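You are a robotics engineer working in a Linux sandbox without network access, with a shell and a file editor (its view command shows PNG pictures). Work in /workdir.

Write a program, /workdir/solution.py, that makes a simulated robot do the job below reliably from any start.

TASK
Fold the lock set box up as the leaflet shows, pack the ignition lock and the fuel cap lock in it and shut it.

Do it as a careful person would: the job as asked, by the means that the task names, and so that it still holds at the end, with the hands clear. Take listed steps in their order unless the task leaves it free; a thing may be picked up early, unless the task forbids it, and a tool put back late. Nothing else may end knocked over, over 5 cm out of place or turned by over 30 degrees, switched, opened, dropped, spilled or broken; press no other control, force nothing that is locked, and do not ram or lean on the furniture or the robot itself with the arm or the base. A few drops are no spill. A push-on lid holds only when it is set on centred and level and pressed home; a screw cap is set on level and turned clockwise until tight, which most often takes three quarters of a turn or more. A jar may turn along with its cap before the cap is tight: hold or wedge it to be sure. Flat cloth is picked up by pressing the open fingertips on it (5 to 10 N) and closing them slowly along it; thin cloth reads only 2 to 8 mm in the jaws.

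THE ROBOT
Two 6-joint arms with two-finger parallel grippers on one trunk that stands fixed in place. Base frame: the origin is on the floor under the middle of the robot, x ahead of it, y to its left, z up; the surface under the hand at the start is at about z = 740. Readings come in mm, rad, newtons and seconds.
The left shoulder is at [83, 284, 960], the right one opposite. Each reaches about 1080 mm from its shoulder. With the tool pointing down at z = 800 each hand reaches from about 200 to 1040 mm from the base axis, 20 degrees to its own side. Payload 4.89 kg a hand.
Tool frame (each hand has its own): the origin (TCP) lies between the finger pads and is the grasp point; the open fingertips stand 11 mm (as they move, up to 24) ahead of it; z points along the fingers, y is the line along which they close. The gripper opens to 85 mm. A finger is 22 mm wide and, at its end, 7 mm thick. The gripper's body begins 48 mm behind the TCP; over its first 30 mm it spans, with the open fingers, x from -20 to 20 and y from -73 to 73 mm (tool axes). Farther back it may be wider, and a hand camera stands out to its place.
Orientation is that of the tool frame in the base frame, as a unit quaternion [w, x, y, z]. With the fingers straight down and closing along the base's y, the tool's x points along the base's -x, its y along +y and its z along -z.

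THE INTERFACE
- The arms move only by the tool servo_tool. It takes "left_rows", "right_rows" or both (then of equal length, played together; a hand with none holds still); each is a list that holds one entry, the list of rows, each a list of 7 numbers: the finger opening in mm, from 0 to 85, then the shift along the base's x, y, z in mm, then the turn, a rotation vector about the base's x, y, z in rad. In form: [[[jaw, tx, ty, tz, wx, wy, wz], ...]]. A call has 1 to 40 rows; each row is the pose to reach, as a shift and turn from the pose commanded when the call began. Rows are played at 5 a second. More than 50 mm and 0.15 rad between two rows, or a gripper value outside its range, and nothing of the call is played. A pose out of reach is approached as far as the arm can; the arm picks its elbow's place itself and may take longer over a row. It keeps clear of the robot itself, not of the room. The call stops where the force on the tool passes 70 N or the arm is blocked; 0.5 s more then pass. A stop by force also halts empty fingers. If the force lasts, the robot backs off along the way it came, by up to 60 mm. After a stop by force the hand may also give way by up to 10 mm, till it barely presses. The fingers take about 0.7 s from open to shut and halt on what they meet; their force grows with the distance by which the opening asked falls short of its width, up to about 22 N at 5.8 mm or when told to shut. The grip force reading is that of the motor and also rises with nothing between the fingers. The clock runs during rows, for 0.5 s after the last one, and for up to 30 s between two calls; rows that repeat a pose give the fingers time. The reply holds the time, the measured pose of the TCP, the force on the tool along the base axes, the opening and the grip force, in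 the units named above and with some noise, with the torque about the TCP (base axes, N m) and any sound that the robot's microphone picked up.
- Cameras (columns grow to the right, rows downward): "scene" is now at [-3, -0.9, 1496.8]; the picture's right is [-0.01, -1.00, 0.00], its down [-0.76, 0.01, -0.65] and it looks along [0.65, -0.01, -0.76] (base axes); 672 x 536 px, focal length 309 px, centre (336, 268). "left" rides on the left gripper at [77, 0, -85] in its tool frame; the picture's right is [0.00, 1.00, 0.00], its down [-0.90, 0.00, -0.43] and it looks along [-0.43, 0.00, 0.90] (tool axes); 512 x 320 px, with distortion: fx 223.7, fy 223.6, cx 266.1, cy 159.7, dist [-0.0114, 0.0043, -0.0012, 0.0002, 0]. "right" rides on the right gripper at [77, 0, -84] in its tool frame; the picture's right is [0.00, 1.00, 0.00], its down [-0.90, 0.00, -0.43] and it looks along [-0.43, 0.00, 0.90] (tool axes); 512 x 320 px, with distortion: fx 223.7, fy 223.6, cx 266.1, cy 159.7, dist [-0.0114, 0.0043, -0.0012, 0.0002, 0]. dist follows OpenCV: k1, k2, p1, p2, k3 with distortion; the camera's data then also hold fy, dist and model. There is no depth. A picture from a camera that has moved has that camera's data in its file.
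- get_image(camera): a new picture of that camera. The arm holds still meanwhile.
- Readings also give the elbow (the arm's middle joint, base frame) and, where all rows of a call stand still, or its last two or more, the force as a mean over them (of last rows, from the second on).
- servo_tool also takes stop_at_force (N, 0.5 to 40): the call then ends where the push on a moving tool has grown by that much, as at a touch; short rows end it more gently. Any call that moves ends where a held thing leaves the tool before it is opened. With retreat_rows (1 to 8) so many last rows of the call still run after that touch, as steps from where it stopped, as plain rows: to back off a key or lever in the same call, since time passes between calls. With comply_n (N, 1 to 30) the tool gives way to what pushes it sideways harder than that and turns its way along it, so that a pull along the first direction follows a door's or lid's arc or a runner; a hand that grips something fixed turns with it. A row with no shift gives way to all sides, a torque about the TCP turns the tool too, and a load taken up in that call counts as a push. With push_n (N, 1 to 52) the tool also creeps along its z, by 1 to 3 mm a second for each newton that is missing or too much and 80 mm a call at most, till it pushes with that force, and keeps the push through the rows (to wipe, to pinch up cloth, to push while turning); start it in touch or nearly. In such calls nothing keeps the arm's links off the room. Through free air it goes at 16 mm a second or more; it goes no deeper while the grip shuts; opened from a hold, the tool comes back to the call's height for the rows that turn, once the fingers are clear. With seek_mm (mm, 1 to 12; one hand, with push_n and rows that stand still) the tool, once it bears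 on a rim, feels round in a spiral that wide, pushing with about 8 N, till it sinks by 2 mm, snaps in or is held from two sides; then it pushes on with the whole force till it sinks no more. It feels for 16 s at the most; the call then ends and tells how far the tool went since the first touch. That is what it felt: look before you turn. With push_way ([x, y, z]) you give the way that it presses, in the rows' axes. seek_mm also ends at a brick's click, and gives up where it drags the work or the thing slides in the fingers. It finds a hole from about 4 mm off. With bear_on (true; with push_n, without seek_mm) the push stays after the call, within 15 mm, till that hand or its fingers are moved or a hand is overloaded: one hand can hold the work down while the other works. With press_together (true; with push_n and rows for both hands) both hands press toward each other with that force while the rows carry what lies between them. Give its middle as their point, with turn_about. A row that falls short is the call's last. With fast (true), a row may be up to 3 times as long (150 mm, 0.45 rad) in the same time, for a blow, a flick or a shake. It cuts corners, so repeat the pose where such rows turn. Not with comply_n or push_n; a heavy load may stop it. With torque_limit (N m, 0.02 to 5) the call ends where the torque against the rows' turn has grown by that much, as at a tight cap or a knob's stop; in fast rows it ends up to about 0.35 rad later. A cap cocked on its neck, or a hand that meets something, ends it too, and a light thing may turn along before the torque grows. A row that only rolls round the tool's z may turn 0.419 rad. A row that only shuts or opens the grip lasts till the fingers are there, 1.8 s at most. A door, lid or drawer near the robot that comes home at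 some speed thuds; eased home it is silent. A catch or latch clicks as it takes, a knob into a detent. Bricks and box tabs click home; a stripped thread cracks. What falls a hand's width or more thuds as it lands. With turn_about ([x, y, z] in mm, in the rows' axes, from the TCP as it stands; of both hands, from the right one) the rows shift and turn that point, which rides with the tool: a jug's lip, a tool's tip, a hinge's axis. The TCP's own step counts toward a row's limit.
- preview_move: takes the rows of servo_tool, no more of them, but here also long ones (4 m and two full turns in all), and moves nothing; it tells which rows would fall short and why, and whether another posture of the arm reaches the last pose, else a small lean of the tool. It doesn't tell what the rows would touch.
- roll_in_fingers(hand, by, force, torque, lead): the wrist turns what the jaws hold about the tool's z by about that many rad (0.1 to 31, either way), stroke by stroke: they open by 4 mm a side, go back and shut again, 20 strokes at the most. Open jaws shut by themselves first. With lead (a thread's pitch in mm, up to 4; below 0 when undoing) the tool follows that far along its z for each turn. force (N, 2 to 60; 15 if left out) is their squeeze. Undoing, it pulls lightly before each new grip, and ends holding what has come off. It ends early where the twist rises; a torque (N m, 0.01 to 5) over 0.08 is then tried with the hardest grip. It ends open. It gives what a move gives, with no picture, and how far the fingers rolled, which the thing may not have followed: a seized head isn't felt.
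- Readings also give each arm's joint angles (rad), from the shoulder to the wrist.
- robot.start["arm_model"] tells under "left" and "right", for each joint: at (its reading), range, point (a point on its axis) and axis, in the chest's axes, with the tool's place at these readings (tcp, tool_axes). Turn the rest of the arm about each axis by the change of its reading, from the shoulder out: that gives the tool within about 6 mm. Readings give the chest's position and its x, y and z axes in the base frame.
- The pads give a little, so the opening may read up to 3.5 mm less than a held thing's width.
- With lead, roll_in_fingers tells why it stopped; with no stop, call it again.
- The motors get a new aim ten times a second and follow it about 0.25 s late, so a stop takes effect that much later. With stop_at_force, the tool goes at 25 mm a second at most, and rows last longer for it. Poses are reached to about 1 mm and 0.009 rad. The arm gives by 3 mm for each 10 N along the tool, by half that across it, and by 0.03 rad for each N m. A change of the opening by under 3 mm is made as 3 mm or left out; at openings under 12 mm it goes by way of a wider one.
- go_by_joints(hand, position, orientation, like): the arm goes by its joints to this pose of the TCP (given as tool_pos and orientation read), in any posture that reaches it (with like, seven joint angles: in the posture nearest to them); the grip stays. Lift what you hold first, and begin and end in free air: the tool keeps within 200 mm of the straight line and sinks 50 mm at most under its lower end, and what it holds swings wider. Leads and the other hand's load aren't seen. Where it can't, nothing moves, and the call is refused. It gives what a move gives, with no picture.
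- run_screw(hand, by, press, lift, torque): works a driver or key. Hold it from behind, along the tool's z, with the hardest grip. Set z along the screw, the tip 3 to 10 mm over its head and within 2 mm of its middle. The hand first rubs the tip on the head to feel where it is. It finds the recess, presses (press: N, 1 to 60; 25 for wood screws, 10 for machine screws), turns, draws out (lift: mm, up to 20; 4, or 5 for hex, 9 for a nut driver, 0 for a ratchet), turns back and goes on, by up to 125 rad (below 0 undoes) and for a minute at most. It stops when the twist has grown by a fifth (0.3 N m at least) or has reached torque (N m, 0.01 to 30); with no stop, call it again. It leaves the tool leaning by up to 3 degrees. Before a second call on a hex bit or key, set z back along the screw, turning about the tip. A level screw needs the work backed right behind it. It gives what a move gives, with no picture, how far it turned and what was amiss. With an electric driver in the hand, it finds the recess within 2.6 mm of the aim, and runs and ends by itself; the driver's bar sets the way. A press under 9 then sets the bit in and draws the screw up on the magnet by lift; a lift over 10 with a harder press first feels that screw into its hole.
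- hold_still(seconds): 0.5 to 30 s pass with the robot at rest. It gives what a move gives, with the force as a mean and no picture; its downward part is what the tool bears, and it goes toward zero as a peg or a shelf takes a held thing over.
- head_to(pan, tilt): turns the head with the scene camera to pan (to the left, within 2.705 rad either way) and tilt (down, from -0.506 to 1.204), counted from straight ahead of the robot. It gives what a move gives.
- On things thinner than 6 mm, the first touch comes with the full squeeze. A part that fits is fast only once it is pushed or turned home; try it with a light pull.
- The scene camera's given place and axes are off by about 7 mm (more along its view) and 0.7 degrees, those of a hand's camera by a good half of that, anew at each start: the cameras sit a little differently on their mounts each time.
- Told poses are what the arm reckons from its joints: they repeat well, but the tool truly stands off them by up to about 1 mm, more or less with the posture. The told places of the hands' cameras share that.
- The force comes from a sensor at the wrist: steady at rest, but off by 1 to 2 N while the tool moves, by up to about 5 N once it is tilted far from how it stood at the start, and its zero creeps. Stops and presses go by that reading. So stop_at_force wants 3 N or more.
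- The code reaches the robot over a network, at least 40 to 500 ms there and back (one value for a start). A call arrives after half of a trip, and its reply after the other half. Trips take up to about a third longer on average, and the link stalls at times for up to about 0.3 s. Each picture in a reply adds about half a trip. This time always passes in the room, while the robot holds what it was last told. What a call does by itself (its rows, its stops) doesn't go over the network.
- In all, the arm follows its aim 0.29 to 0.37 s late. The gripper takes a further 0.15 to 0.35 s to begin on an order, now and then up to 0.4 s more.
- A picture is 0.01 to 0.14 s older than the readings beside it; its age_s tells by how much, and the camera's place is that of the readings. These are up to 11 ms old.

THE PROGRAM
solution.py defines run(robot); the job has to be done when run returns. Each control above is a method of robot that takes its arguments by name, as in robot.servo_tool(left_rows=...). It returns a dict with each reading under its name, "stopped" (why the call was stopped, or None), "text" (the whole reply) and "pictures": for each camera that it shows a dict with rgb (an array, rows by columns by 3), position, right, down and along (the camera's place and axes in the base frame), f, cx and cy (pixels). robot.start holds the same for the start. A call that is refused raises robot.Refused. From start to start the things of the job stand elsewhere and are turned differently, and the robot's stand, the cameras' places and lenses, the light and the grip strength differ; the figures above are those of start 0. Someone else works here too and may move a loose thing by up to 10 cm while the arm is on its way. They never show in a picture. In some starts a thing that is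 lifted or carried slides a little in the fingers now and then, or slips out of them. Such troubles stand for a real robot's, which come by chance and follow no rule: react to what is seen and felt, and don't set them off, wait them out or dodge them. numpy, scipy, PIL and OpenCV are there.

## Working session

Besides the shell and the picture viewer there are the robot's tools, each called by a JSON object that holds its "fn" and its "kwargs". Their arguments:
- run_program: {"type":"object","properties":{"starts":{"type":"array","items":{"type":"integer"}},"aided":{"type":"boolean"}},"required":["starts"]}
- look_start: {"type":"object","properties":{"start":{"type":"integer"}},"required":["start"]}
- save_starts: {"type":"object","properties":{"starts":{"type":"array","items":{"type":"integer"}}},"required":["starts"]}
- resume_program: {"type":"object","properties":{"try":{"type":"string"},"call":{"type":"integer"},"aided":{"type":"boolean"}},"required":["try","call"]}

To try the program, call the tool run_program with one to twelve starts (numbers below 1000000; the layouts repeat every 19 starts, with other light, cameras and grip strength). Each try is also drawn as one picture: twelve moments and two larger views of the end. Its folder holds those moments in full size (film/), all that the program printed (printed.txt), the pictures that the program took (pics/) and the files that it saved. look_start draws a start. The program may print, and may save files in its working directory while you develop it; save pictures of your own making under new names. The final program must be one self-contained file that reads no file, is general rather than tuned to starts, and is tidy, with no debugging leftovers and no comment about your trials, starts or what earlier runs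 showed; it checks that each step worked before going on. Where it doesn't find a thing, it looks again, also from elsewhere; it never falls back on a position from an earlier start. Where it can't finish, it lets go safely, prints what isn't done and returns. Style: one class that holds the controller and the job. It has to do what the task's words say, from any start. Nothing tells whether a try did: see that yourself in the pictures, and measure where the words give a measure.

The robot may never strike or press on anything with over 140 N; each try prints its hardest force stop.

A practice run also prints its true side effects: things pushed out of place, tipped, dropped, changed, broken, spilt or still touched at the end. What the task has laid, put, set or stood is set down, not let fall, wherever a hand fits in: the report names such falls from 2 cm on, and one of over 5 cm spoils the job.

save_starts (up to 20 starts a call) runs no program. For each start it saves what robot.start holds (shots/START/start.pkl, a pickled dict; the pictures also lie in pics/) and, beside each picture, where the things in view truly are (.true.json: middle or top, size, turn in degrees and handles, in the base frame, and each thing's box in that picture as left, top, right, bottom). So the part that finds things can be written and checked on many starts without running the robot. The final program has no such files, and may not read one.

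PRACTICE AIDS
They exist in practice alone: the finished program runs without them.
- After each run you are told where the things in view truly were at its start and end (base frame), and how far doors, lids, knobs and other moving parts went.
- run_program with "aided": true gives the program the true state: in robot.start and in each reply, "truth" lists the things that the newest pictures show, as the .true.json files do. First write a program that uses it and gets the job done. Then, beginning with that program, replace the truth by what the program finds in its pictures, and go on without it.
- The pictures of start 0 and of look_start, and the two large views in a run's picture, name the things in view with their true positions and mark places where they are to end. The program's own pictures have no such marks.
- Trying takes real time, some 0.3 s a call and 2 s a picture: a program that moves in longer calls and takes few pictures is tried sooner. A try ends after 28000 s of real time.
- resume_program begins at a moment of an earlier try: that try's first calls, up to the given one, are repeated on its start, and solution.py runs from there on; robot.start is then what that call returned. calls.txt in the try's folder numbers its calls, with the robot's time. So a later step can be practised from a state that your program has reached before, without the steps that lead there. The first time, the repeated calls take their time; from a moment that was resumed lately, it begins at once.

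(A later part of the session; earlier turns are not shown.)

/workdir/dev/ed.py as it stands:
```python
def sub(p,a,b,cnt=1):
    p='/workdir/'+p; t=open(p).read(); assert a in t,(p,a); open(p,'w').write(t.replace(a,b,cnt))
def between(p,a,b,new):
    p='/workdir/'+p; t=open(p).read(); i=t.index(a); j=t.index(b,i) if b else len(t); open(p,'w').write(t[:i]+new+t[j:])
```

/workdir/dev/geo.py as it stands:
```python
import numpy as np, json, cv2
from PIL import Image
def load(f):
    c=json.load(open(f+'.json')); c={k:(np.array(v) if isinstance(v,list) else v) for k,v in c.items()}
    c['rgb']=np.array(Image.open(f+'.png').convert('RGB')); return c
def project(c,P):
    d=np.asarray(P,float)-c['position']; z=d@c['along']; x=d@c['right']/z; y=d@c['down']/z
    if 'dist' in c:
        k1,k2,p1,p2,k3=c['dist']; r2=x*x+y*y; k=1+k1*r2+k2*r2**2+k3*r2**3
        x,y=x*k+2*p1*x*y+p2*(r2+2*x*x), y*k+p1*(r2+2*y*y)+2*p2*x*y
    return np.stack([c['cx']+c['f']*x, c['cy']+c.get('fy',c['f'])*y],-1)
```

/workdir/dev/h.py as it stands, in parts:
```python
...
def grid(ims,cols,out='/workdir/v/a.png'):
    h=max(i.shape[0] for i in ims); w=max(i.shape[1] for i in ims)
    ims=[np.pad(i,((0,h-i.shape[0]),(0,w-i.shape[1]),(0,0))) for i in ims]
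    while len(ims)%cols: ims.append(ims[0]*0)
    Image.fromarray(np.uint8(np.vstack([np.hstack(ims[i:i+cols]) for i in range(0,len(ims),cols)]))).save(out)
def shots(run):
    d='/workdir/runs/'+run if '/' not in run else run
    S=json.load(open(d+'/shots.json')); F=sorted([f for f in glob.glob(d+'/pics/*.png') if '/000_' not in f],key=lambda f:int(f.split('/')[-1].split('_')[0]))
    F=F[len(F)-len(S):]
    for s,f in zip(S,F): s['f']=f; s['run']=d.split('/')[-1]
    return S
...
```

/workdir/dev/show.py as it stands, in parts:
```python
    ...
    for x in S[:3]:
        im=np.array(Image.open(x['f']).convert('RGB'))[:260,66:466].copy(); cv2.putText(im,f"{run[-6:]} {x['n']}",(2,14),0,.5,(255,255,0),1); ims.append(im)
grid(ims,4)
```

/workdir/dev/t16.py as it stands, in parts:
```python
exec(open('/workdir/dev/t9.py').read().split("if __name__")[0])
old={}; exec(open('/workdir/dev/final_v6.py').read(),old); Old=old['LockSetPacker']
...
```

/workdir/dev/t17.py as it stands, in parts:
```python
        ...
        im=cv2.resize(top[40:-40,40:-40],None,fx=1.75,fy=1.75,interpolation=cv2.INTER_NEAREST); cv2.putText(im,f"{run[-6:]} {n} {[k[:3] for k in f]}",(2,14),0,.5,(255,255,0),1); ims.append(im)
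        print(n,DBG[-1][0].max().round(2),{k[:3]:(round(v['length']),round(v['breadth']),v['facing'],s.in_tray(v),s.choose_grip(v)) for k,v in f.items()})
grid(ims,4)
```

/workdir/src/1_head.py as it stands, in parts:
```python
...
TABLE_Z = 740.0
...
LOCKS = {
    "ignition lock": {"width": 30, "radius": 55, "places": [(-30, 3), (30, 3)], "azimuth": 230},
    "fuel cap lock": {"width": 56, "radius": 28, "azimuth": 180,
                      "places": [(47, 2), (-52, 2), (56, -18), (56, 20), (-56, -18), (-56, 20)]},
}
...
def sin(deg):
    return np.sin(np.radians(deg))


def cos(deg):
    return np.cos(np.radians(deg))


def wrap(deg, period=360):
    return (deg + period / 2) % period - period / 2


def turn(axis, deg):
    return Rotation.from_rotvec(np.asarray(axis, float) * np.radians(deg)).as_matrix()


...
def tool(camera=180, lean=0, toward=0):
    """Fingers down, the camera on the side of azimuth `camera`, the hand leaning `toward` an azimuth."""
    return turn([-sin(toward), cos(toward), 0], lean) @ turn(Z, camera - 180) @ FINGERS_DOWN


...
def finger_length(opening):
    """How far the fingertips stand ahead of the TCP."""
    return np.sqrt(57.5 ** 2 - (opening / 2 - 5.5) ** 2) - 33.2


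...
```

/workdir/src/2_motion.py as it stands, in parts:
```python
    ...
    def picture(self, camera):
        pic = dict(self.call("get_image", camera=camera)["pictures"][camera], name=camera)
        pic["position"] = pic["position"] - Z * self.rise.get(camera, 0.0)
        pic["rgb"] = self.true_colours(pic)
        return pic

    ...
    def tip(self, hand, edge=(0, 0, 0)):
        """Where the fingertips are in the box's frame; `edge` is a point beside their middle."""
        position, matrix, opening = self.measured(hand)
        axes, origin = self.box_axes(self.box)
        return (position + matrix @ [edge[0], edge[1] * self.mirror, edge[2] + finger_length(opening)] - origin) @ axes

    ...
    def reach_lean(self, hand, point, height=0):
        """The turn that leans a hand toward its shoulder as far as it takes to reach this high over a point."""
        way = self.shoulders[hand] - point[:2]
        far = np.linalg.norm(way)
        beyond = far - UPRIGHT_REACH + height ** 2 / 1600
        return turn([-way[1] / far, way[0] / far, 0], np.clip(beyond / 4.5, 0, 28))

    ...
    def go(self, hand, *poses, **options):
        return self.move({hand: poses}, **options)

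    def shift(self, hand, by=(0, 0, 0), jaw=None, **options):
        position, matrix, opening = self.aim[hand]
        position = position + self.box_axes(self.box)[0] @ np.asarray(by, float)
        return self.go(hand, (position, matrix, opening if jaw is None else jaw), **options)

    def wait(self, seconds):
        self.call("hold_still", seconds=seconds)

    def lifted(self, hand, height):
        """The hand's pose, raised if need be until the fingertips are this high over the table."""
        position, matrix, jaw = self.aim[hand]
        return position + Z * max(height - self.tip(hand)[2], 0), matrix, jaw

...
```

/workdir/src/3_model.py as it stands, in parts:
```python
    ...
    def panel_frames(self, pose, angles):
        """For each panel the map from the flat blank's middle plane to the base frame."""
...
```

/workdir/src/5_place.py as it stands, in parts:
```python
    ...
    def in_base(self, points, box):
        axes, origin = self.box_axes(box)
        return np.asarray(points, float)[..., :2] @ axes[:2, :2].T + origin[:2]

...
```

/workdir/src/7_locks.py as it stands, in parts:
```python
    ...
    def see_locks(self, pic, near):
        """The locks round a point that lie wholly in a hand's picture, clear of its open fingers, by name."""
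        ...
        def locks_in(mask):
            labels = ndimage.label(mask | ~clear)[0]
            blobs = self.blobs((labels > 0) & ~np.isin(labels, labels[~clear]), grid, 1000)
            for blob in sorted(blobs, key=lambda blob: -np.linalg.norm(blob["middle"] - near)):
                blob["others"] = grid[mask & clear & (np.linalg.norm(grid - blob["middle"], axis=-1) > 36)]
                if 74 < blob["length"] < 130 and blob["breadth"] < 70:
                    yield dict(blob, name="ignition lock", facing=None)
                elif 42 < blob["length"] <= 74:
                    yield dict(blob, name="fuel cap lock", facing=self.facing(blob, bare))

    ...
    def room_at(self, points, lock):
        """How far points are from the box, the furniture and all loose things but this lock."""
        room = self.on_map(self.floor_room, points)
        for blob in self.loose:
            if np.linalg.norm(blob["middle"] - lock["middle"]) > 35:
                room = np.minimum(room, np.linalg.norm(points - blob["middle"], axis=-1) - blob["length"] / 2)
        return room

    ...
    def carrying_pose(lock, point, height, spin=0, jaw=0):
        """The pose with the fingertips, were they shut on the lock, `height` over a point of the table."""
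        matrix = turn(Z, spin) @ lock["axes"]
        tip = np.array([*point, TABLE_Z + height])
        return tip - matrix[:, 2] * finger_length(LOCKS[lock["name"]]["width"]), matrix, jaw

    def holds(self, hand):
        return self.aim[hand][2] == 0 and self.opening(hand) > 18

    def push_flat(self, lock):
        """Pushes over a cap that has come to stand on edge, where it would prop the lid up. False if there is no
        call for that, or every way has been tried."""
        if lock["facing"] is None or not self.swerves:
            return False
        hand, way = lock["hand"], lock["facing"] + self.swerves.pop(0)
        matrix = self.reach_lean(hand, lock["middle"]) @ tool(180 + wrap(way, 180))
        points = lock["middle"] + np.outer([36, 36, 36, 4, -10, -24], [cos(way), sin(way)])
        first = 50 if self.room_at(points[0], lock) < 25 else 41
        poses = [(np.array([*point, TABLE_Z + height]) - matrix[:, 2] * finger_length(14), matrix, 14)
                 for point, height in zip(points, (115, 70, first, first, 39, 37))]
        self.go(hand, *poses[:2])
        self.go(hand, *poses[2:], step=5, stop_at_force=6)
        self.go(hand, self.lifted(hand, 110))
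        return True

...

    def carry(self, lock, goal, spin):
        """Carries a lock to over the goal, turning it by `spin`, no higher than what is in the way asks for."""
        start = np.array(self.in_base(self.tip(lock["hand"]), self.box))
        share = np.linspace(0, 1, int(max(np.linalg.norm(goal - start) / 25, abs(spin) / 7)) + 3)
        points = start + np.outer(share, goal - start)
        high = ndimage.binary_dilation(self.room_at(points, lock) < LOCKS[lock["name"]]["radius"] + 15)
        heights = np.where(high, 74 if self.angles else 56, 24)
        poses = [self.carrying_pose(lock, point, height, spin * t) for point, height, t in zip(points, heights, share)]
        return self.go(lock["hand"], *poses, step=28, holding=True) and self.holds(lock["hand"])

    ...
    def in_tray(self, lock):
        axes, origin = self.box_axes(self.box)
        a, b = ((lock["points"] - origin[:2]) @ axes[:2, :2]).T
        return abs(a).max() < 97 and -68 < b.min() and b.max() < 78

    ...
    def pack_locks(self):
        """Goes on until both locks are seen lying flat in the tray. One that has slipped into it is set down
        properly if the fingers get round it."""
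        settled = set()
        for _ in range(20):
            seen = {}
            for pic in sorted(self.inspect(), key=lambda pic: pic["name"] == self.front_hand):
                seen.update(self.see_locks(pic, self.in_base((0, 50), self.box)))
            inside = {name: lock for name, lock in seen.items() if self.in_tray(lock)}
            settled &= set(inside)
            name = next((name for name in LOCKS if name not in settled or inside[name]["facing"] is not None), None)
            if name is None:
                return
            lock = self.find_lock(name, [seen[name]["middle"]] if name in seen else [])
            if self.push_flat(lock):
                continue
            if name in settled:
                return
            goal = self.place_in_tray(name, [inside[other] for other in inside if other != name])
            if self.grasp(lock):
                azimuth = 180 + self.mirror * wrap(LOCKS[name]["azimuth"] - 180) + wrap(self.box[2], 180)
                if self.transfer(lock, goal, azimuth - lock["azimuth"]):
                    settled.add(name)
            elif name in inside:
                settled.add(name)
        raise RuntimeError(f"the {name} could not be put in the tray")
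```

{"fn": "run_program", "kwargs": {"starts": [643427,414048,177160,92225], "aided": true}}

```text
start 643427: the program ran to its end; ended at 1172 s after 635 calls; force stops 0; side effects: set fuel was dropped, not set down; fuel cap lock was let fall 6 cm into its place; picture: runs/064_start643427/film.png
truly, at the start (base frame, mm): lock set box middle [788.0, 115.0, 741.0], turned 159.0 degrees; ignition lock middle [897.0, -140.0, 757.0], turned 26.0 degrees; lock set box inside top [787.0, 114.0, 743.0], turned 159.0 degrees; fuel cap lock middle [658.0, 448.0, 756.0], turned 36.0 degrees; lock set box right lid wing middle [623.0, -18.0, 741.0], turned to 0.0 degrees (shut 90.0, open 0.0); lock set box right front ear middle [715.0, 246.0, 741.0], turned to -0.0 degrees (shut 90.0, open 0.0); lock set box lid flap middle [691.0, -131.0, 741.0], turned to 0.0 degrees (shut 90.0, open 0.0); lock set box lid middle [722.0, -54.0, 741.0], turned to -0.0 degrees (shut 90.0, open 0.0); lock set box right back ear middle [646.0, 71.0, 741.0], turned to 0.0 degrees (shut 90.0, open 0.0); lock set box back wall middle [754.0, 28.0, 741.0], turned to -0.0 degrees (shut 90.0, open 0.0); lock set box right side middle [680.0, 157.0, 741.0], turned to 0.0 degrees (shut 90.0, open 0.0); lock set box inner wall middle [842.0, 253.0, 741.0], turned to 0.0 degrees (shut 90.0, open 0.0); lock set box wall top middle [832.0, 228.0, 741.0], turned to -0.0 degrees (shut 90.0, open 0.0); lock set box left lid wing middle [818.0, -95.0, 741.0], turned to 0.0 degrees (shut 90.0, open 0.0); lock set box front wall middle [822.0, 202.0, 741.0], turned to -0.0 degrees (shut 90.0, open 0.0)
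truly, at the end (base frame, mm): lock set box middle [714.0, 59.0, 741.0], turned 178.0 degrees; ignition lock middle [688.0, 58.0, 759.0], turned 128.0 degrees; lock set box inside top [714.0, 58.0, 743.0], turned 178.0 degrees; fuel cap lock middle [778.0, 93.0, 766.0], turned 45.0 degrees; lock set box left side middle [805.0, 56.0, 766.0], turned to 89.2 degrees (shut 90.0, open 0.0); lock set box wall top middle [716.0, 125.0, 790.0], turned to 89.4 degrees (shut 90.0, open 0.0); lock set box left back ear middle [776.0, -12.0, 766.0], turned to 83.0 degrees (shut 90.0, open 0.0); lock set box inner wall middle [716.0, 122.0, 766.0], turned to 89.7 degrees (shut 90.0, open 0.0); lock set box front wall middle [716.0, 129.0, 766.0], turned to 89.4 degrees (shut 90.0, open 0.0); lock set box back wall middle [710.0, -34.0, 742.0], turned to 0.0 degrees (shut 90.0, open 0.0); lock set box right back ear middle [646.0, -6.0, 766.0], turned to 84.5 degrees (shut 90.0, open 0.0); lock set box right side middle [622.0, 63.0, 766.0], turned to 89.2 degrees (shut 90.0, open 0.0); lock set box left lid wing middle [792.0, -128.0, 759.0], turned to 94.6 degrees (shut 90.0, open 0.0); leaflet middle [1115.0, 113.0, 873.0], turned -87.0 degrees; lock set box lid middle [706.0, -122.0, 742.0], turned to -0.0 degrees (shut 90.0, open 0.0); lock set box right lid wing middle [621.0, -121.0, 759.0], turned to 95.4 degrees (shut 90.0, open 0.0)
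truly, parts that move: lock set box right lid wing turns from 90 (shut) to 0 (open) degrees: 0 at the start, 0 to 159.8 on the way, 95.4 at the end; lock set box right front ear turns from 90 (shut) to 0 (open) degrees: -0 at the start, -20 to 144.7 on the way, 89.6 at the end; lock set box lid flap turns from 90 (shut) to 0 (open) degrees: 0 at the start, 0 to 103.2 on the way, 50.5 at the end; lock set box lid turns from 90 (shut) to 0 (open) degrees: -0 at the start, -0.4 to 0.1 on the way, -0 at the end; lock set box right back ear turns from 90 (shut) to 0 (open) degrees: 0 at the start, -19.9 to 146.8 on the way, 84.5 at the end; lock set box back wall turns from 90 (shut) to 0 (open) degrees: -0 at the start, -0.9 to 0.3 on the way, 0 at the end; lock set box right side turns from 90 (shut) to 0 (open) degrees: 0 at the start, 0 to 143.2 on the way, 89.2 at the end; lock set box inner wall turns from 90 (shut) to 0 (open) degrees: 0 at the start, -0.1 to 123.3 on the way, 89.7 at the end

start 414048: the program ran to its end; ended at 1064 s after 572 calls; force stops 0; side effects: none; picture: runs/064_start414048/film.png
truly, at the start (base frame, mm): lock set box middle [642.0, 36.0, 741.0], turned -38.0 degrees; ignition lock middle [626.0, -381.0, 757.0], turned 118.0 degrees; lock set box inside top [643.0, 37.0, 743.0], turned -38.0 degrees; fuel cap lock middle [712.0, 395.0, 756.0], turned 177.0 degrees; lock set box inner wall middle [550.0, -80.0, 741.0], turned to 0.0 degrees (shut 90.0, open 0.0); lock set box wall top middle [567.0, -59.0, 741.0], turned to -0.0 degrees (shut 90.0, open 0.0); lock set box front wall middle [584.0, -37.0, 741.0], turned to -0.0 degrees (shut 90.0, open 0.0); lock set box right front ear middle [674.0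, -110.0, 741.0], turned to -0.0 degrees (shut 90.0, open 0.0); lock set box left lid wing middle [674.0, 245.0, 741.0], turned to 0.0 degrees (shut 90.0, open 0.0); lock set box left back ear middle [609.0, 180.0, 741.0], turned to 0.0 degrees (shut 90.0, open 0.0); lock set box left front ear middle [493.0, 33.0, 741.0], turned to -0.0 degrees (shut 90.0, open 0.0); lock set box lid middle [755.0, 178.0, 741.0], turned to -0.0 degrees (shut 90.0, open 0.0); lock set box lid flap middle [807.0, 243.0, 741.0], turned to 0.0 degrees (shut 90.0, open 0.0); lock set box right side middle [733.0, -36.0, 741.0], turned to 0.0 degrees (shut 90.0, open 0.0); lock set box back wall middle [700.0, 109.0, 741.0], turned to -0.0 degrees (shut 90.0, open 0.0); lock set box left side middle [551.0, 108.0, 741.0], turned to 0.0 degrees (shut 90.0, open 0.0)
truly, at the end (base frame, mm): lock set box middle [613.0, -52.0, 742.0], turned 3.0 degrees; ignition lock middle [670.0, -153.0, 756.0], turned -162.0 degrees; lock set box inside top [613.0, -50.0, 743.0], turned 3.0 degrees; fuel cap lock middle [712.0, 395.0, 756.0], turned 177.0 degrees; lock set box wall top middle [617.0, -117.0, 789.0], turned to 91.2 degrees (shut 90.0, open 0.0); lock set box front wall middle [618.0, -121.0, 766.0], turned to 89.4 degrees (shut 90.0, open 0.0); lock set box inner wall middle [617.0, -114.0, 766.0], turned to 88.0 degrees (shut 90.0, open 0.0); lock set box right side middle [705.0, -46.0, 766.0], turned to 89.4 degrees (shut 90.0, open 0.0); lock set box left front ear middle [555.0, -121.0, 766.0], turned to 89.6 degrees (shut 90.0, open 0.0); lock set box right back ear middle [674.0, 20.0, 766.0], turned to 84.4 degrees (shut 90.0, open 0.0); lock set box left side middle [522.0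, -57.0, 766.0], turned to 89.4 degrees (shut 90.0, open 0.0); lock set box left back ear middle [545.0, 13.0, 766.0], turned to 83.6 degrees (shut 90.0, open 0.0); lock set box back wall middle [608.0, 42.0, 742.0], turned to -0.0 degrees (shut 90.0, open 0.0); lock set box right lid wing middle [688.0, 137.0, 759.0], turned to 95.0 degrees (shut 90.0, open 0.0); lock set box lid middle [603.0, 129.0, 741.0], turned to 0.0 degrees (shut 90.0, open 0.0); lock set box left lid wing middle [518.0, 127.0, 759.0], turned to 95.5 degrees (shut 90.0, open 0.0)
truly, parts that move: lock set box inner wall turns from 90 (shut) to 0 (open) degrees: 0 at the start, -0.1 to 122.8 on the way, 88 at the end; lock set box wall top turns from 90 (shut) to 0 (open) degrees: -0 at the start, -0 to 93.4 on the way, 91.2 at the end; lock set box front wall turns from 90 (shut) to 0 (open) degrees: -0 at the start, -0 to 90.6 on the way, 89.4 at the end; lock set box right front ear turns from 90 (shut) to 0 (open) degrees: -0 at the start, -14.4 to 145.7 on the way, 89.6 at the end; lock set box left lid wing turns from 90 (shut) to 0 (open) degrees: 0 at the start, 0 to 160.1 on the way, 95.5 at the end; lock set box left back ear turns from 90 (shut) to 0 (open) degrees: 0 at the start, -18.4 to 145 on the way, 83.6 at the end; lock set box left front ear turns from 90 (shut) to 0 (open) degrees: -0 at the start, -18.4 to 142.5 on the way, 89.6 at the end; lock set box lid turns from 90 (shut) to 0 (open) degrees: -0 at the start, -0.2 to 0.1 on the way, 0 at the end

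start 177160: the program ran to its end; ended at 1119 s after 595 calls; force stops 0; side effects: set ignition was dropped, not set down; ignition lock was let fall 6 cm into its place; picture: runs/064_start177160/film.png
truly, at the start (base frame, mm): lock set box middle [634.0, 33.0, 741.0], turned -155.0 degrees; ignition lock middle [613.0, -323.0, 757.0], turned -116.0 degrees; lock set box inside top [634.0, 31.0, 743.0], turned -155.0 degrees; fuel cap lock middle [769.0, 421.0, 756.0], turned -151.0 degrees; lock set box right lid wing middle [617.0, -179.0, 741.0], turned to 0.0 degrees (shut 90.0, open 0.0); lock set box right back ear middle [568.0, -100.0, 741.0], turned to 0.0 degrees (shut 90.0, open 0.0); lock set box right side middle [529.0, -17.0, 741.0], turned to 0.0 degrees (shut 90.0, open 0.0); lock set box lid middle [711.0, -132.0, 741.0], turned to -0.0 degrees (shut 90.0, open 0.0); lock set box back wall middle [673.0, -52.0, 741.0], turned to -0.0 degrees (shut 90.0, open 0.0); lock set box lid flap middle [746.0, -207.0, 741.0], turned to 0.0 degrees (shut 90.0, open 0.0); lock set box left front ear middle [698.0, 168.0, 741.0], turned to -0.0 degrees (shut 90.0, open 0.0); lock set box inner wall middle [571.0, 166.0, 741.0], turned to 0.0 degrees (shut 90.0, open 0.0); lock set box right front ear middle [489.0, 69.0, 741.0], turned to -0.0 degrees (shut 90.0, open 0.0); lock set box wall top middle [582.0, 142.0, 741.0], turned to -0.0 degrees (shut 90.0, open 0.0); lock set box front wall middle [594.0, 117.0, 741.0], turned to -0.0 degrees (shut 90.0, open 0.0); lock set box left lid wing middle [807.0, -90.0, 741.0], turned to 0.0 degrees (shut 90.0, open 0.0)
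truly, at the end (base frame, mm): lock set box middle [613.0, 69.0, 741.0], turned -179.0 degrees; ignition lock middle [602.0, 174.0, 756.0], turned -180.0 degrees; lock set box inside top [613.0, 67.0, 743.0], turned -179.0 degrees; fuel cap lock middle [769.0, 421.0, 756.0], turned -151.0 degrees; lock set box wall top middle [612.0, 135.0, 790.0], turned to 87.9 degrees (shut 90.0, open 0.0); lock set box front wall middle [612.0, 138.0, 766.0], turned to 89.4 degrees (shut 90.0, open 0.0); lock set box inner wall middle [612.0, 131.0, 766.0], turned to 91.2 degrees (shut 90.0, open 0.0); lock set box right front ear middle [550.0, 134.0, 766.0], turned to 89.6 degrees (shut 90.0, open 0.0); lock set box right side middle [521.0, 67.0, 766.0], turned to 89.1 degrees (shut 90.0, open 0.0); lock set box left side middle [705.0, 70.0, 766.0], turned to 89.1 degrees (shut 90.0, open 0.0); lock set box right back ear middle [549.0, -1.0, 766.0], turned to 84.0 degrees (shut 90.0, open 0.0); lock set box left back ear middle [679.0, 1.0, 766.0], turned to 82.8 degrees (shut 90.0, open 0.0); lock set box back wall middle [615.0, -25.0, 741.0], turned to 0.0 degrees (shut 90.0, open 0.0); lock set box lid middle [616.0, -113.0, 741.0], turned to -0.0 degrees (shut 90.0, open 0.0); lock set box right lid wing middle [531.0, -117.0, 759.0], turned to 95.0 degrees (shut 90.0, open 0.0); lock set box left lid wing middle [701.0, -114.0, 759.0], turned to 95.7 degrees (shut 90.0, open 0.0)
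truly, parts that move: lock set box right lid wing turns from 90 (shut) to 0 (open) degrees: 0 at the start, 0 to 159.2 on the way, 95 at the end; lock set box right back ear turns from 90 (shut) to 0 (open) degrees: 0 at the start, -17.7 to 145.4 on the way, 84 at the end; lock set box right side turns from 90 (shut) to 0 (open) degrees: 0 at the start, 0 to 142.4 on the way, 89.1 at the end; lock set box lid turns from 90 (shut) to 0 (open) degrees: -0 at the start, -0.2 to 0.2 on the way, -0 at the end; lock set box back wall turns from 90 (shut) to 0 (open) degrees: -0 at the start, -1.1 to 0.2 on the way, 0 at the end; lock set box lid flap turns from 90 (shut) to 0 (open) degrees: 0 at the start, 0 to 101.1 on the way, 50.2 at the end; lock set box left front ear turns from 90 (shut) to 0 (open) degrees: -0 at the start, -12.6 to 145.5 on the way, 89.6 at the end; lock set box inner wall turns from 90 (shut) to 0 (open) degrees: 0 at the start, -0.1 to 121.7 on the way, 91.2 at the end

start 92225: the program ran to its end; ended at 1084 s after 595 calls; force stops 0; side effects: set ignition was dropped, not set down; ignition lock was let fall 5 cm into its place; picture: runs/064_start92225/film.png
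truly, at the start (base frame, mm): lock set box middle [680.0, 32.0, 741.0], turned 157.0 degrees; ignition lock middle [635.0, -294.0, 757.0], turned -173.0 degrees; lock set box inside top [680.0, 30.0, 743.0], turned 157.0 degrees; fuel cap lock middle [589.0, 468.0, 756.0], turned -130.0 degrees; lock set box lid flap middle [575.0, -211.0, 741.0], turned to 0.0 degrees (shut 90.0, open 0.0); lock set box right lid wing middle [511.0, -95.0, 741.0], turned to 0.0 degrees (shut 90.0, open 0.0); lock set box lid middle [608.0, -134.0, 741.0], turned to -0.0 degrees (shut 90.0, open 0.0); lock set box back wall middle [643.0, -54.0, 741.0], turned to -0.0 degrees (shut 90.0, open 0.0); lock set box right back ear middle [538.0, -7.0, 741.0], turned to 0.0 degrees (shut 90.0, open 0.0); lock set box left lid wing middle [704.0, -179.0, 741.0], turned to 0.0 degrees (shut 90.0, open 0.0); lock set box right front ear middle [612.0, 165.0, 741.0], turned to -0.0 degrees (shut 90.0, open 0.0); lock set box left back ear middle [750.0, -99.0, 741.0], turned to 0.0 degrees (shut 90.0, open 0.0); lock set box right side middle [574.0, 78.0, 741.0], turned to 0.0 degrees (shut 90.0, open 0.0); lock set box inner wall middle [739.0, 167.0, 741.0], turned to 0.0 degrees (shut 90.0, open 0.0); lock set box wall top middle [728.0, 143.0, 741.0], turned to -0.0 degrees (shut 90.0, open 0.0); lock set box front wall middle [717.0, 118.0, 741.0], turned to -0.0 degrees (shut 90.0, open 0.0)
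truly, at the end (base frame, mm): lock set box middle [613.0, 58.0, 742.0], turned 178.0 degrees; ignition lock middle [644.0, 164.0, 756.0], turned 170.0 degrees; lock set box inside top [613.0, 57.0, 743.0], turned 178.0 degrees; fuel cap lock middle [589.0, 468.0, 756.0], turned -130.0 degrees; lock set box wall top middle [615.0, 124.0, 790.0], turned to 88.6 degrees (shut 90.0, open 0.0); lock set box front wall middle [615.0, 128.0, 766.0], turned to 89.4 degrees (shut 90.0, open 0.0); lock set box inner wall middle [615.0, 120.0, 766.0], turned to 90.5 degrees (shut 90.0, open 0.0); lock set box left side middle [705.0, 55.0, 766.0], turned to 89.2 degrees (shut 90.0, open 0.0); lock set box right side middle [521.0, 61.0, 766.0], turned to 89.2 degrees (shut 90.0, open 0.0); lock set box left back ear middle [676.0, -12.0, 766.0], turned to 84.2 degrees (shut 90.0, open 0.0); lock set box right back ear middle [546.0, -8.0, 766.0], turned to 83.3 degrees (shut 90.0, open 0.0); lock set box back wall middle [610.0, -35.0, 741.0], turned to -0.0 degrees (shut 90.0, open 0.0); lock set box lid middle [607.0, -123.0, 741.0], turned to 0.0 degrees (shut 90.0, open 0.0); lock set box left lid wing middle [692.0, -129.0, 759.0], turned to 95.5 degrees (shut 90.0, open 0.0); lock set box right lid wing middle [522.0, -123.0, 759.0], turned to 95.1 degrees (shut 90.0, open 0.0); lock set box lid flap middle [605.0, -199.0, 757.0], turned to 50.4 degrees (shut 90.0, open 0.0)
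truly, parts that move: lock set box lid flap turns from 90 (shut) to 0 (open) degrees: 0 at the start, 0 to 102.1 on the way, 50.4 at the end; lock set box right lid wing turns from 90 (shut) to 0 (open) degrees: 0 at the start, 0 to 159.3 on the way, 95.1 at the end; lock set box lid turns from 90 (shut) to 0 (open) degrees: -0 at the start, -0.2 to 0.1 on the way, 0 at the end; lock set box back wall turns from 90 (shut) to 0 (open) degrees: -0 at the start, -1.1 to 0.4 on the way, -0 at the end; lock set box right back ear turns from 90 (shut) to 0 (open) degrees: 0 at the start, -18.3 to 144.4 on the way, 83.3 at the end; lock set box left lid wing turns from 90 (shut) to 0 (open) degrees: 0 at the start, 0 to 160 on the way, 95.5 at the end; lock set box right front ear turns from 90 (shut) to 0 (open) degrees: -0 at the start, -18.3 to 145.1 on the way, 89.6 at the end; lock set box left back ear turns from 90 (shut) to 0 (open) degrees: 0 at the start, -17.6 to 145.7 on the way, 84.2 at the end
```

```bash
cd /workdir; for d in runs/064_*; do echo "== $d"; cat $d/trials.txt; done; cd dev; python3 - <<'E'
from h import *
ims=[]
for run in sorted(glob.glob('/workdir/runs/064_*')):
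    S=[x for x in shots(run) if x['cam']!='scene' and ('examine' in x['where'] or 'grasp' in x['where'])]
    for x in S[-2:]:
        im=np.array(Image.open(x['f']).convert('RGB'))[:260,66:466].copy(); cv2.putText(im,f"{run[-6:]} {x['n']}",(2,14),0,.5,(255,255,0),1); ims.append(im)
grid(ims,4)
E
```

```text
== runs/064_start177160
0 ign wall True call 243 + 24 ([34, 33, 19], 124) pushes 0 -> ok [([-29, 4, 19], 124)] [ 615.   84. -180.]
1 ign wall True call 295 + 300 ([-11, -95, 16], 135) pushes 0 -> the ignition lock could not be put in the tray [([-10, -106, 16], 135)] [ 614.   68. -179.]
== runs/064_start414048
0 ign wall True call 220 + 24 ([-13, 15, 19], 124) pushes 0 -> ok [([-22, 9, 19], 124)] [613. -69.  -0.]
1 ign wall True call 272 + 300 ([55, -105, 16], 165) pushes 0 -> the ignition lock could not be put in the tray [([49, -105, 16], 165)] [615. -51.   3.]
== runs/064_start643427
0 ign wall True call 239 + 23 ([62, -99, 35], 31) pushes 0 -> ok [([-35, -3, 20], 0)] [ 712.   60. -182.]
1 ign wall True call 290 + 24 ([34, -5, 20], 0) pushes 0 -> ok [([-30, 3, 20], 0)] [ 712.   61. -182.]
2 ign in True call 342 + 23 ([35, -7, 20], 0) pushes 0 -> ok [([-29, 3, 20], 0)] [ 712.   62. -182.]
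3 ign wall True call 393 + 23 ([-19, -125, 16], 165) pushes 0 -> ok [([-25, 2, 19], 165)] [ 712.   59. -182.]
4 fue wall True call 444 + 191 ([63, -35, 26], 28) pushes 0 -> the fuel cap lock could not be put in the tray [([-25, 3, 19], 165), ([63, -35, 26], 28)] [ 713.   60. -182.]
== runs/064_start92225
0 ign wall True call 244 + 23 ([38, 365, 17], 0) pushes 0 -> ok [([-28, 4, 20], 0)] [ 611.   66. -180.]
1 ign wall True call 295 + 300 ([30, -104, 16], 135) pushes 0 -> the ignition lock could not be put in the tray [([29, -107, 16], 135)] [ 613.   57. -181.]
```

View /workdir/v/a.png

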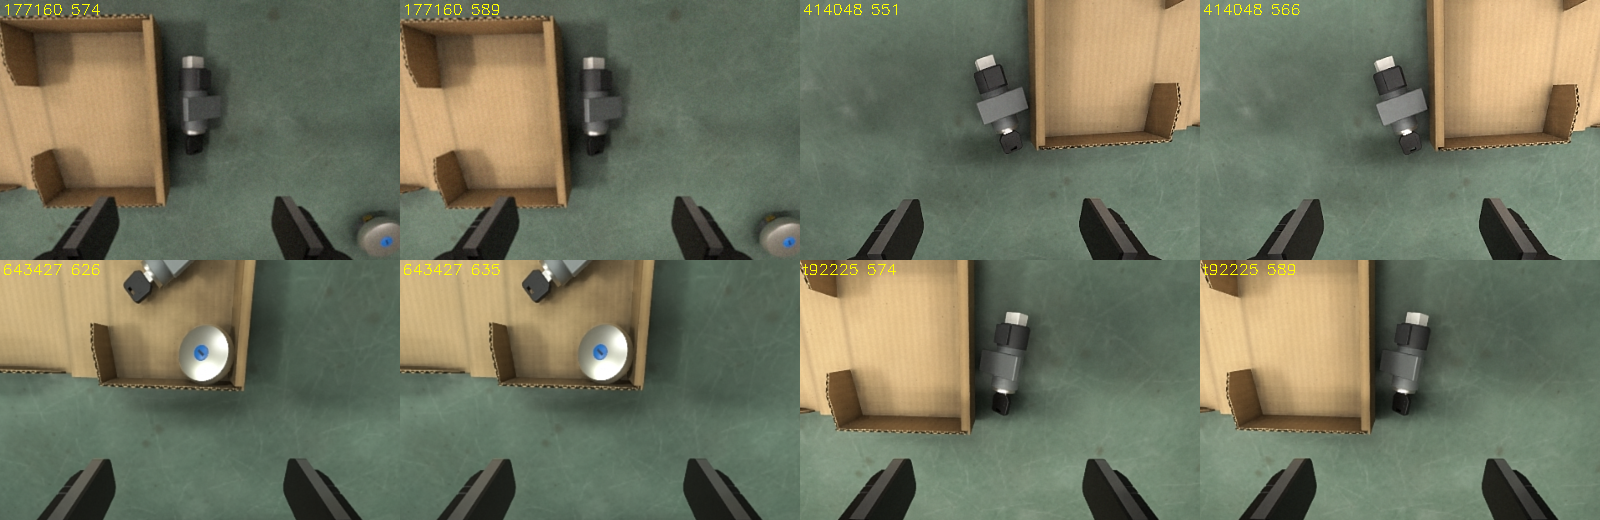

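```bash
cd /workdir && for s in 177160 414048 92225; do echo == $s; grep -E "grasp" runs/064_start$s/log.txt | grep STOP | sed -E 's/ (B|F|I|L[a-z]*|R[a-z]|T|Fl)=-?[0-9]+//g' | cut -c1-110 | awk 'NR%4==1'; done; grep -A1 "look_at_box PIC right" runs/064_start643427/log.txt | tail -2; grep see_locks runs/064_start643427/log.txt | tail -3 | sed "s/'oth': '.', //g"
```

```text
== 177160
308 grasp:1136<pack_locks F[-15.1 -100. 45. ]f[0 -1 1]w39 box(-0.2,-0.6,-0.0) ign[602 174 756] STOP stopped in
368 grasp:1136<pack_locks F[-12.7 -100.3 45. ]f[0 -1 1]w39 box(-0.5,-0.9,0.0) ign[602 174 756] STOP stopped in
428 grasp:1136<pack_locks F[-14.5 -103.1 45.4]f[0 -1 1]w46 box(-0.5,-0.6,-0.0) ign[602 174 756] STOP stopped i
488 grasp:1136<pack_locks F[-11.8 -105. 45.7]f[-1 -1 1]w54 box(-0.3,0.8,0.0) ign[602 174 756] STOP stopped in 
548 grasp:1136<pack_locks F[-12. -107.7 45.1]f[0 -1 0]w54 box(-0.3,-0.8,0.1) ign[602 174 756] STOP stopped in 
== 414048
285 grasp:1136<pack_locks F[54. -102. 43.2]f[0 -1 0]w39 box(-1.7,-0.1,0.1) ign[673 -162 756] STOP stopped in r
345 grasp:1136<pack_locks F[54. -102.5 42.8]f[0 -1 -1]w39 box(-2.1,0.7,0.2) ign[673 -162 756] STOP stopped in 
405 grasp:1136<pack_locks F[50.3 -100. 44.7]f[1 -1 0]w39 box(-1.9,-0.1,0.1) ign[670 -153 756] STOP stopped in 
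465 grasp:1136<pack_locks F[48.9 -100.1 44.8]f[0 -1 0]w40 box(-1.7,-0.4,0.1) ign[670 -153 756] STOP stopped in
525 grasp:1136<pack_locks F[47.7 -100.8 44.1]f[0 0 -1]w39 box(-1.9,0.1,0.1) ign[670 -153 756] STOP stopped in 
== 92225
308 grasp:1136<pack_locks F[28.4 -96.6 50.1]f[1 0 2]w39 box(0.5,-0.8,-0.4) ign[644 164 756] STOP stopped in ro
368 grasp:1136<pack_locks F[27.8 -97.2 49.1]f[0 -1 3]w39 box(0.5,-0.7,-0.4) ign[644 164 756] STOP stopped in r
428 grasp:1136<pack_locks F[26. -97.8 49.2]f[1 0 3]w39 box(0.4,-0.6,-0.3) ign[644 164 756] STOP stopped in row
488 grasp:1136<pack_locks F[26.7 -98.6 49.3]f[1 0 2]w40 box(0.4,-0.9,-0.4) ign[644 164 756] STOP stopped in ro
548 grasp:1136<pack_locks F[25.9 -99.8 45.1]f[1 0 2]w39 box(0.2,-0.6,-0.5) ign[644 164 756] STOP stopped in ro
629 look_from:282<look_at_box PIC right box(0.3,0.3,-0.1) F=89 Fl=50 I=90 Lb=83 Ls=89 Lw=95 Rf=90 Rs=89 Rw=95 T=89 ign[688 58 759] fue[778 93 766]
   # fit_box [[713.3, 60.0, -182.2], 0.93]  
   # see_locks {'fue': {'mid': [784.9, 105.9], 'len': 64.13, 'bre': 56.51, 'hea': 61.91, 'fac': None}, 'ign': {'mid': [688.8, 65.6], 'len': 108.54, 'bre': 58.8, 'hea': -57.03, 'fac': None}}  
   # see_locks {'fue': {'mid': [786.4, 85.0], 'len': 57.53, 'bre': 50.71, 'hea': 10.0, 'fac': None}, 'ign': {'mid': [683.5, 56.1], 'len': 101.68, 'bre': 50.17, 'hea': -51.51, 'fac': None}}  
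   # see_locks {'fue': {'mid': [777.0, 89.0], 'len': 54.69, 'bre': 50.94, 'hea': -12.3, 'fac': None}}  
```

```bash
cd /workdir && python3 - <<'E'
import sys; sys.path.insert(0,'/workdir/dev')
from ed import *
sub('src/7_locks.py','''                blob["others"] = grid[mask & clear & (np.linalg.norm(grid - blob["middle"], axis=-1) > 36)]
''','''                around = grid[mask & clear & (np.linalg.norm(grid - blob["middle"], axis=-1) < 90)]
                blob["others"] = around[cdist(around, blob["points"][::5]).min(1) > 5]
''')
between('src/7_locks.py',"    def push_flat(self, lock):","    def carry(",'''    def pointing_pose(self, lock, point, height, way, jaw=0):
        """The pose with the fingertips `height` over a point of the table, their sides toward the azimuth `way`."""
        matrix = self.reach_lean(lock["hand"], lock["middle"]) @ tool(180 + wrap(way, 180))
        return np.array([*point, TABLE_Z + height]) - matrix[:, 2] * finger_length(jaw), matrix, jaw

    def push_flat(self, lock):
        """Pushes over a cap that has come to stand on edge, where it would prop the lid up. False if there is no
        call for that, or every way has been tried."""
        if lock["facing"] is None or not self.swerves:
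            return False
        hand, way = lock["hand"], lock["facing"] + self.swerves.pop(0)
        points = lock["middle"] + np.outer([36, 36, 36, 4, -10, -24], [cos(way), sin(way)])
        first = 50 if self.room_at(points[0], lock) < 25 else 41
        poses = [self.pointing_pose(lock, point, height, way, 14)
                 for point, height in zip(points, (115, 70, first, first, 39, 37))]
        self.go(hand, *poses[:2])
        self.go(hand, *poses[2:], step=5, stop_at_force=6)
        self.go(hand, self.lifted(hand, 110))
        return True

    def walls(self):
        """Points of the table over which parts of the box stand up, and the point under the robot."""
        points = [np.zeros(3)] + [self.edges[name][0] @ matrix.T + shift for name, (matrix, shift)
                                  in self.panel_frames(self.box, self.angles).items() if self.angles.get(name)]
        top = [self.in_base(self.edges["tray"][0], self.box)] if self.angles else []
        return np.vstack([np.vstack(points)[:, :2]] + top)

    def drag_clear(self, lock):
        """Draws a lock away from what leaves the fingers no room, with the shut fingertips on it or behind it."""
        hand, things = lock["hand"], np.vstack([self.walls(), lock["others"]])
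        if cdist([lock["middle"]], things).min() > 60:
            return
        way = max(range(0, 360, 15), key=lambda way: cdist(
            lock["points"][::20] + [25 * cos(way), 25 * sin(way)], things).min())
        step = np.array([cos(way), sin(way)])
        starts = lock["middle"] + np.outer(np.arange(15, -25, -3), step)
        start = starts[int(np.cumprod(cdist(starts[1:], things).min(1) > 15).sum())]
        self.go(hand, *[self.pointing_pose(lock, start, height, way) for height in (115, 66)])
        self.go(hand, self.pointing_pose(lock, start, 14, way), step=4, stop_at_force=5)
        height = self.tip(hand)[2] - 2
        self.go(hand, self.pointing_pose(lock, start, height, way))
        self.go(hand, self.pointing_pose(lock, start + 30 * step, height, way), step=4, stop_at_force=10)
        self.go(hand, self.lifted(hand, 110))

    def choose_grip(self, lock):
        """The azimuth and opening that leave the fingers most room. None if they would meet a wall of the box."""
        walls, width, grips = self.walls(), LOCKS[lock["name"]]["width"], []
        azimuths = [180 + wrap(lock["heading"], 180)] if lock["name"] == "ignition lock" else range(90, 271, 15)
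        for azimuth, jaw in itertools.product(azimuths, (width + 24, width + 16, width + 9)):
            swept = np.array(list(itertools.product((-9, -3, 3, 9), np.arange(jaw / 2 + 10, 0, -5))))
            swept = lock["middle"] + np.vstack([swept, -swept]) @ turn(Z, azimuth)[:2, :2].T
            if cdist(swept, walls).min() > 4:
                room = min(cdist(swept, np.vstack([walls, lock["others"]])).min(), 12)
                grips.append((room + jaw / 3 - abs(azimuth - 180) / 100, azimuth, jaw))
        return max(grips)[1:] if grips else None

    def grasp(self, lock):
        """Takes hold of a lock that still lies where it was seen. True if it is then in the hand."""
        hand, middle, grip = lock["hand"], lock["middle"], self.choose_grip(lock)
        if grip is None:
            self.drag_clear(lock)
            return False
        lock["azimuth"], jaw = grip
        lock["axes"] = self.reach_lean(hand, middle) @ tool(lock["azimuth"])

        def over(height, jaw):
            return self.carrying_pose(lock, middle, height, jaw=jaw)

        self.go(hand, over(115, 85), over(62, 85), over(62, 85), over(62, 85))
        again = self.see_locks(self.picture(hand), middle).get(lock["name"])
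        if not again or np.linalg.norm(again["middle"] - middle) > 16:
            self.go(hand, over(115, 85))
            return False
        self.go(hand, over(62, jaw))
        if not self.go(hand, over(8, jaw), step=5, stop_at_force=6):
            self.go(hand, over(115, jaw))
            self.drag_clear(lock)
            return False
        self.go(hand, over(8, 0))
        self.wait(0.5)
        if not self.holds(hand):
            self.shift(hand, jaw=jaw)
            self.go(hand, over(115, jaw))
        return self.holds(hand)

''')
sub('src/7_locks.py','abs(a).max() < 97 and -68 < b.min() and b.max() < 78','abs(a).max() < 102 and -76 < b.min() and b.max() < 78')
sub('src/7_locks.py','        settled = set()\n','        settled, misses = set(), dict.fromkeys(LOCKS, 0)\n')
sub('src/7_locks.py','''            elif name in inside:
                settled.add(name)
''','''            elif name in inside:
                misses[name] += 1
                if misses[name] > 2:
                    settled.add(name)
''')
E
sed -i 's/SEED=1/SEED=1/' dev/exp_tip.py; ./mk dev/exp_tip.py; cd dev; sed -i 's/^DBG=\[\]; //; s/DBG\[-1\]\[0\].max().round(2),//' t17.py; python3 t17.py '063*643427:455,458' '063*177160:447' '063*92225:526' '063*414048:685' '064*643427:635' | cut -c1-200; python3 t16.py '049*' '05*' | tail -3 | cut -c1-300
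```

```text
1525 solution.py
455 {'ign': (106, 48, None, np.True_, (np.float64(130.3556875792907), 54)), 'fue': (56, 49, None, np.True_, (180, 80))}
458 {'ign': (106, 48, None, np.True_, (np.float64(130.3213626602952), 54)), 'fue': (55, 52, None, np.True_, (180, 80))}
447 {'fue': (56, 51, None, np.True_, (135, 72))}
526 {'fue': (56, 53, None, np.True_, None)}
685 {'fue': (53, 51, None, np.True_, (225, 65))}
635 {'fue': (55, 51, None, np.True_, None)}
216 ign breadth [] Counter({('ign', False, (0, 54)): 20, ('fue', False, (180, 80)): 20, ('fue', None, (180, 80)): 6, ('ign', None, (0, 54)): 4})
[]
```

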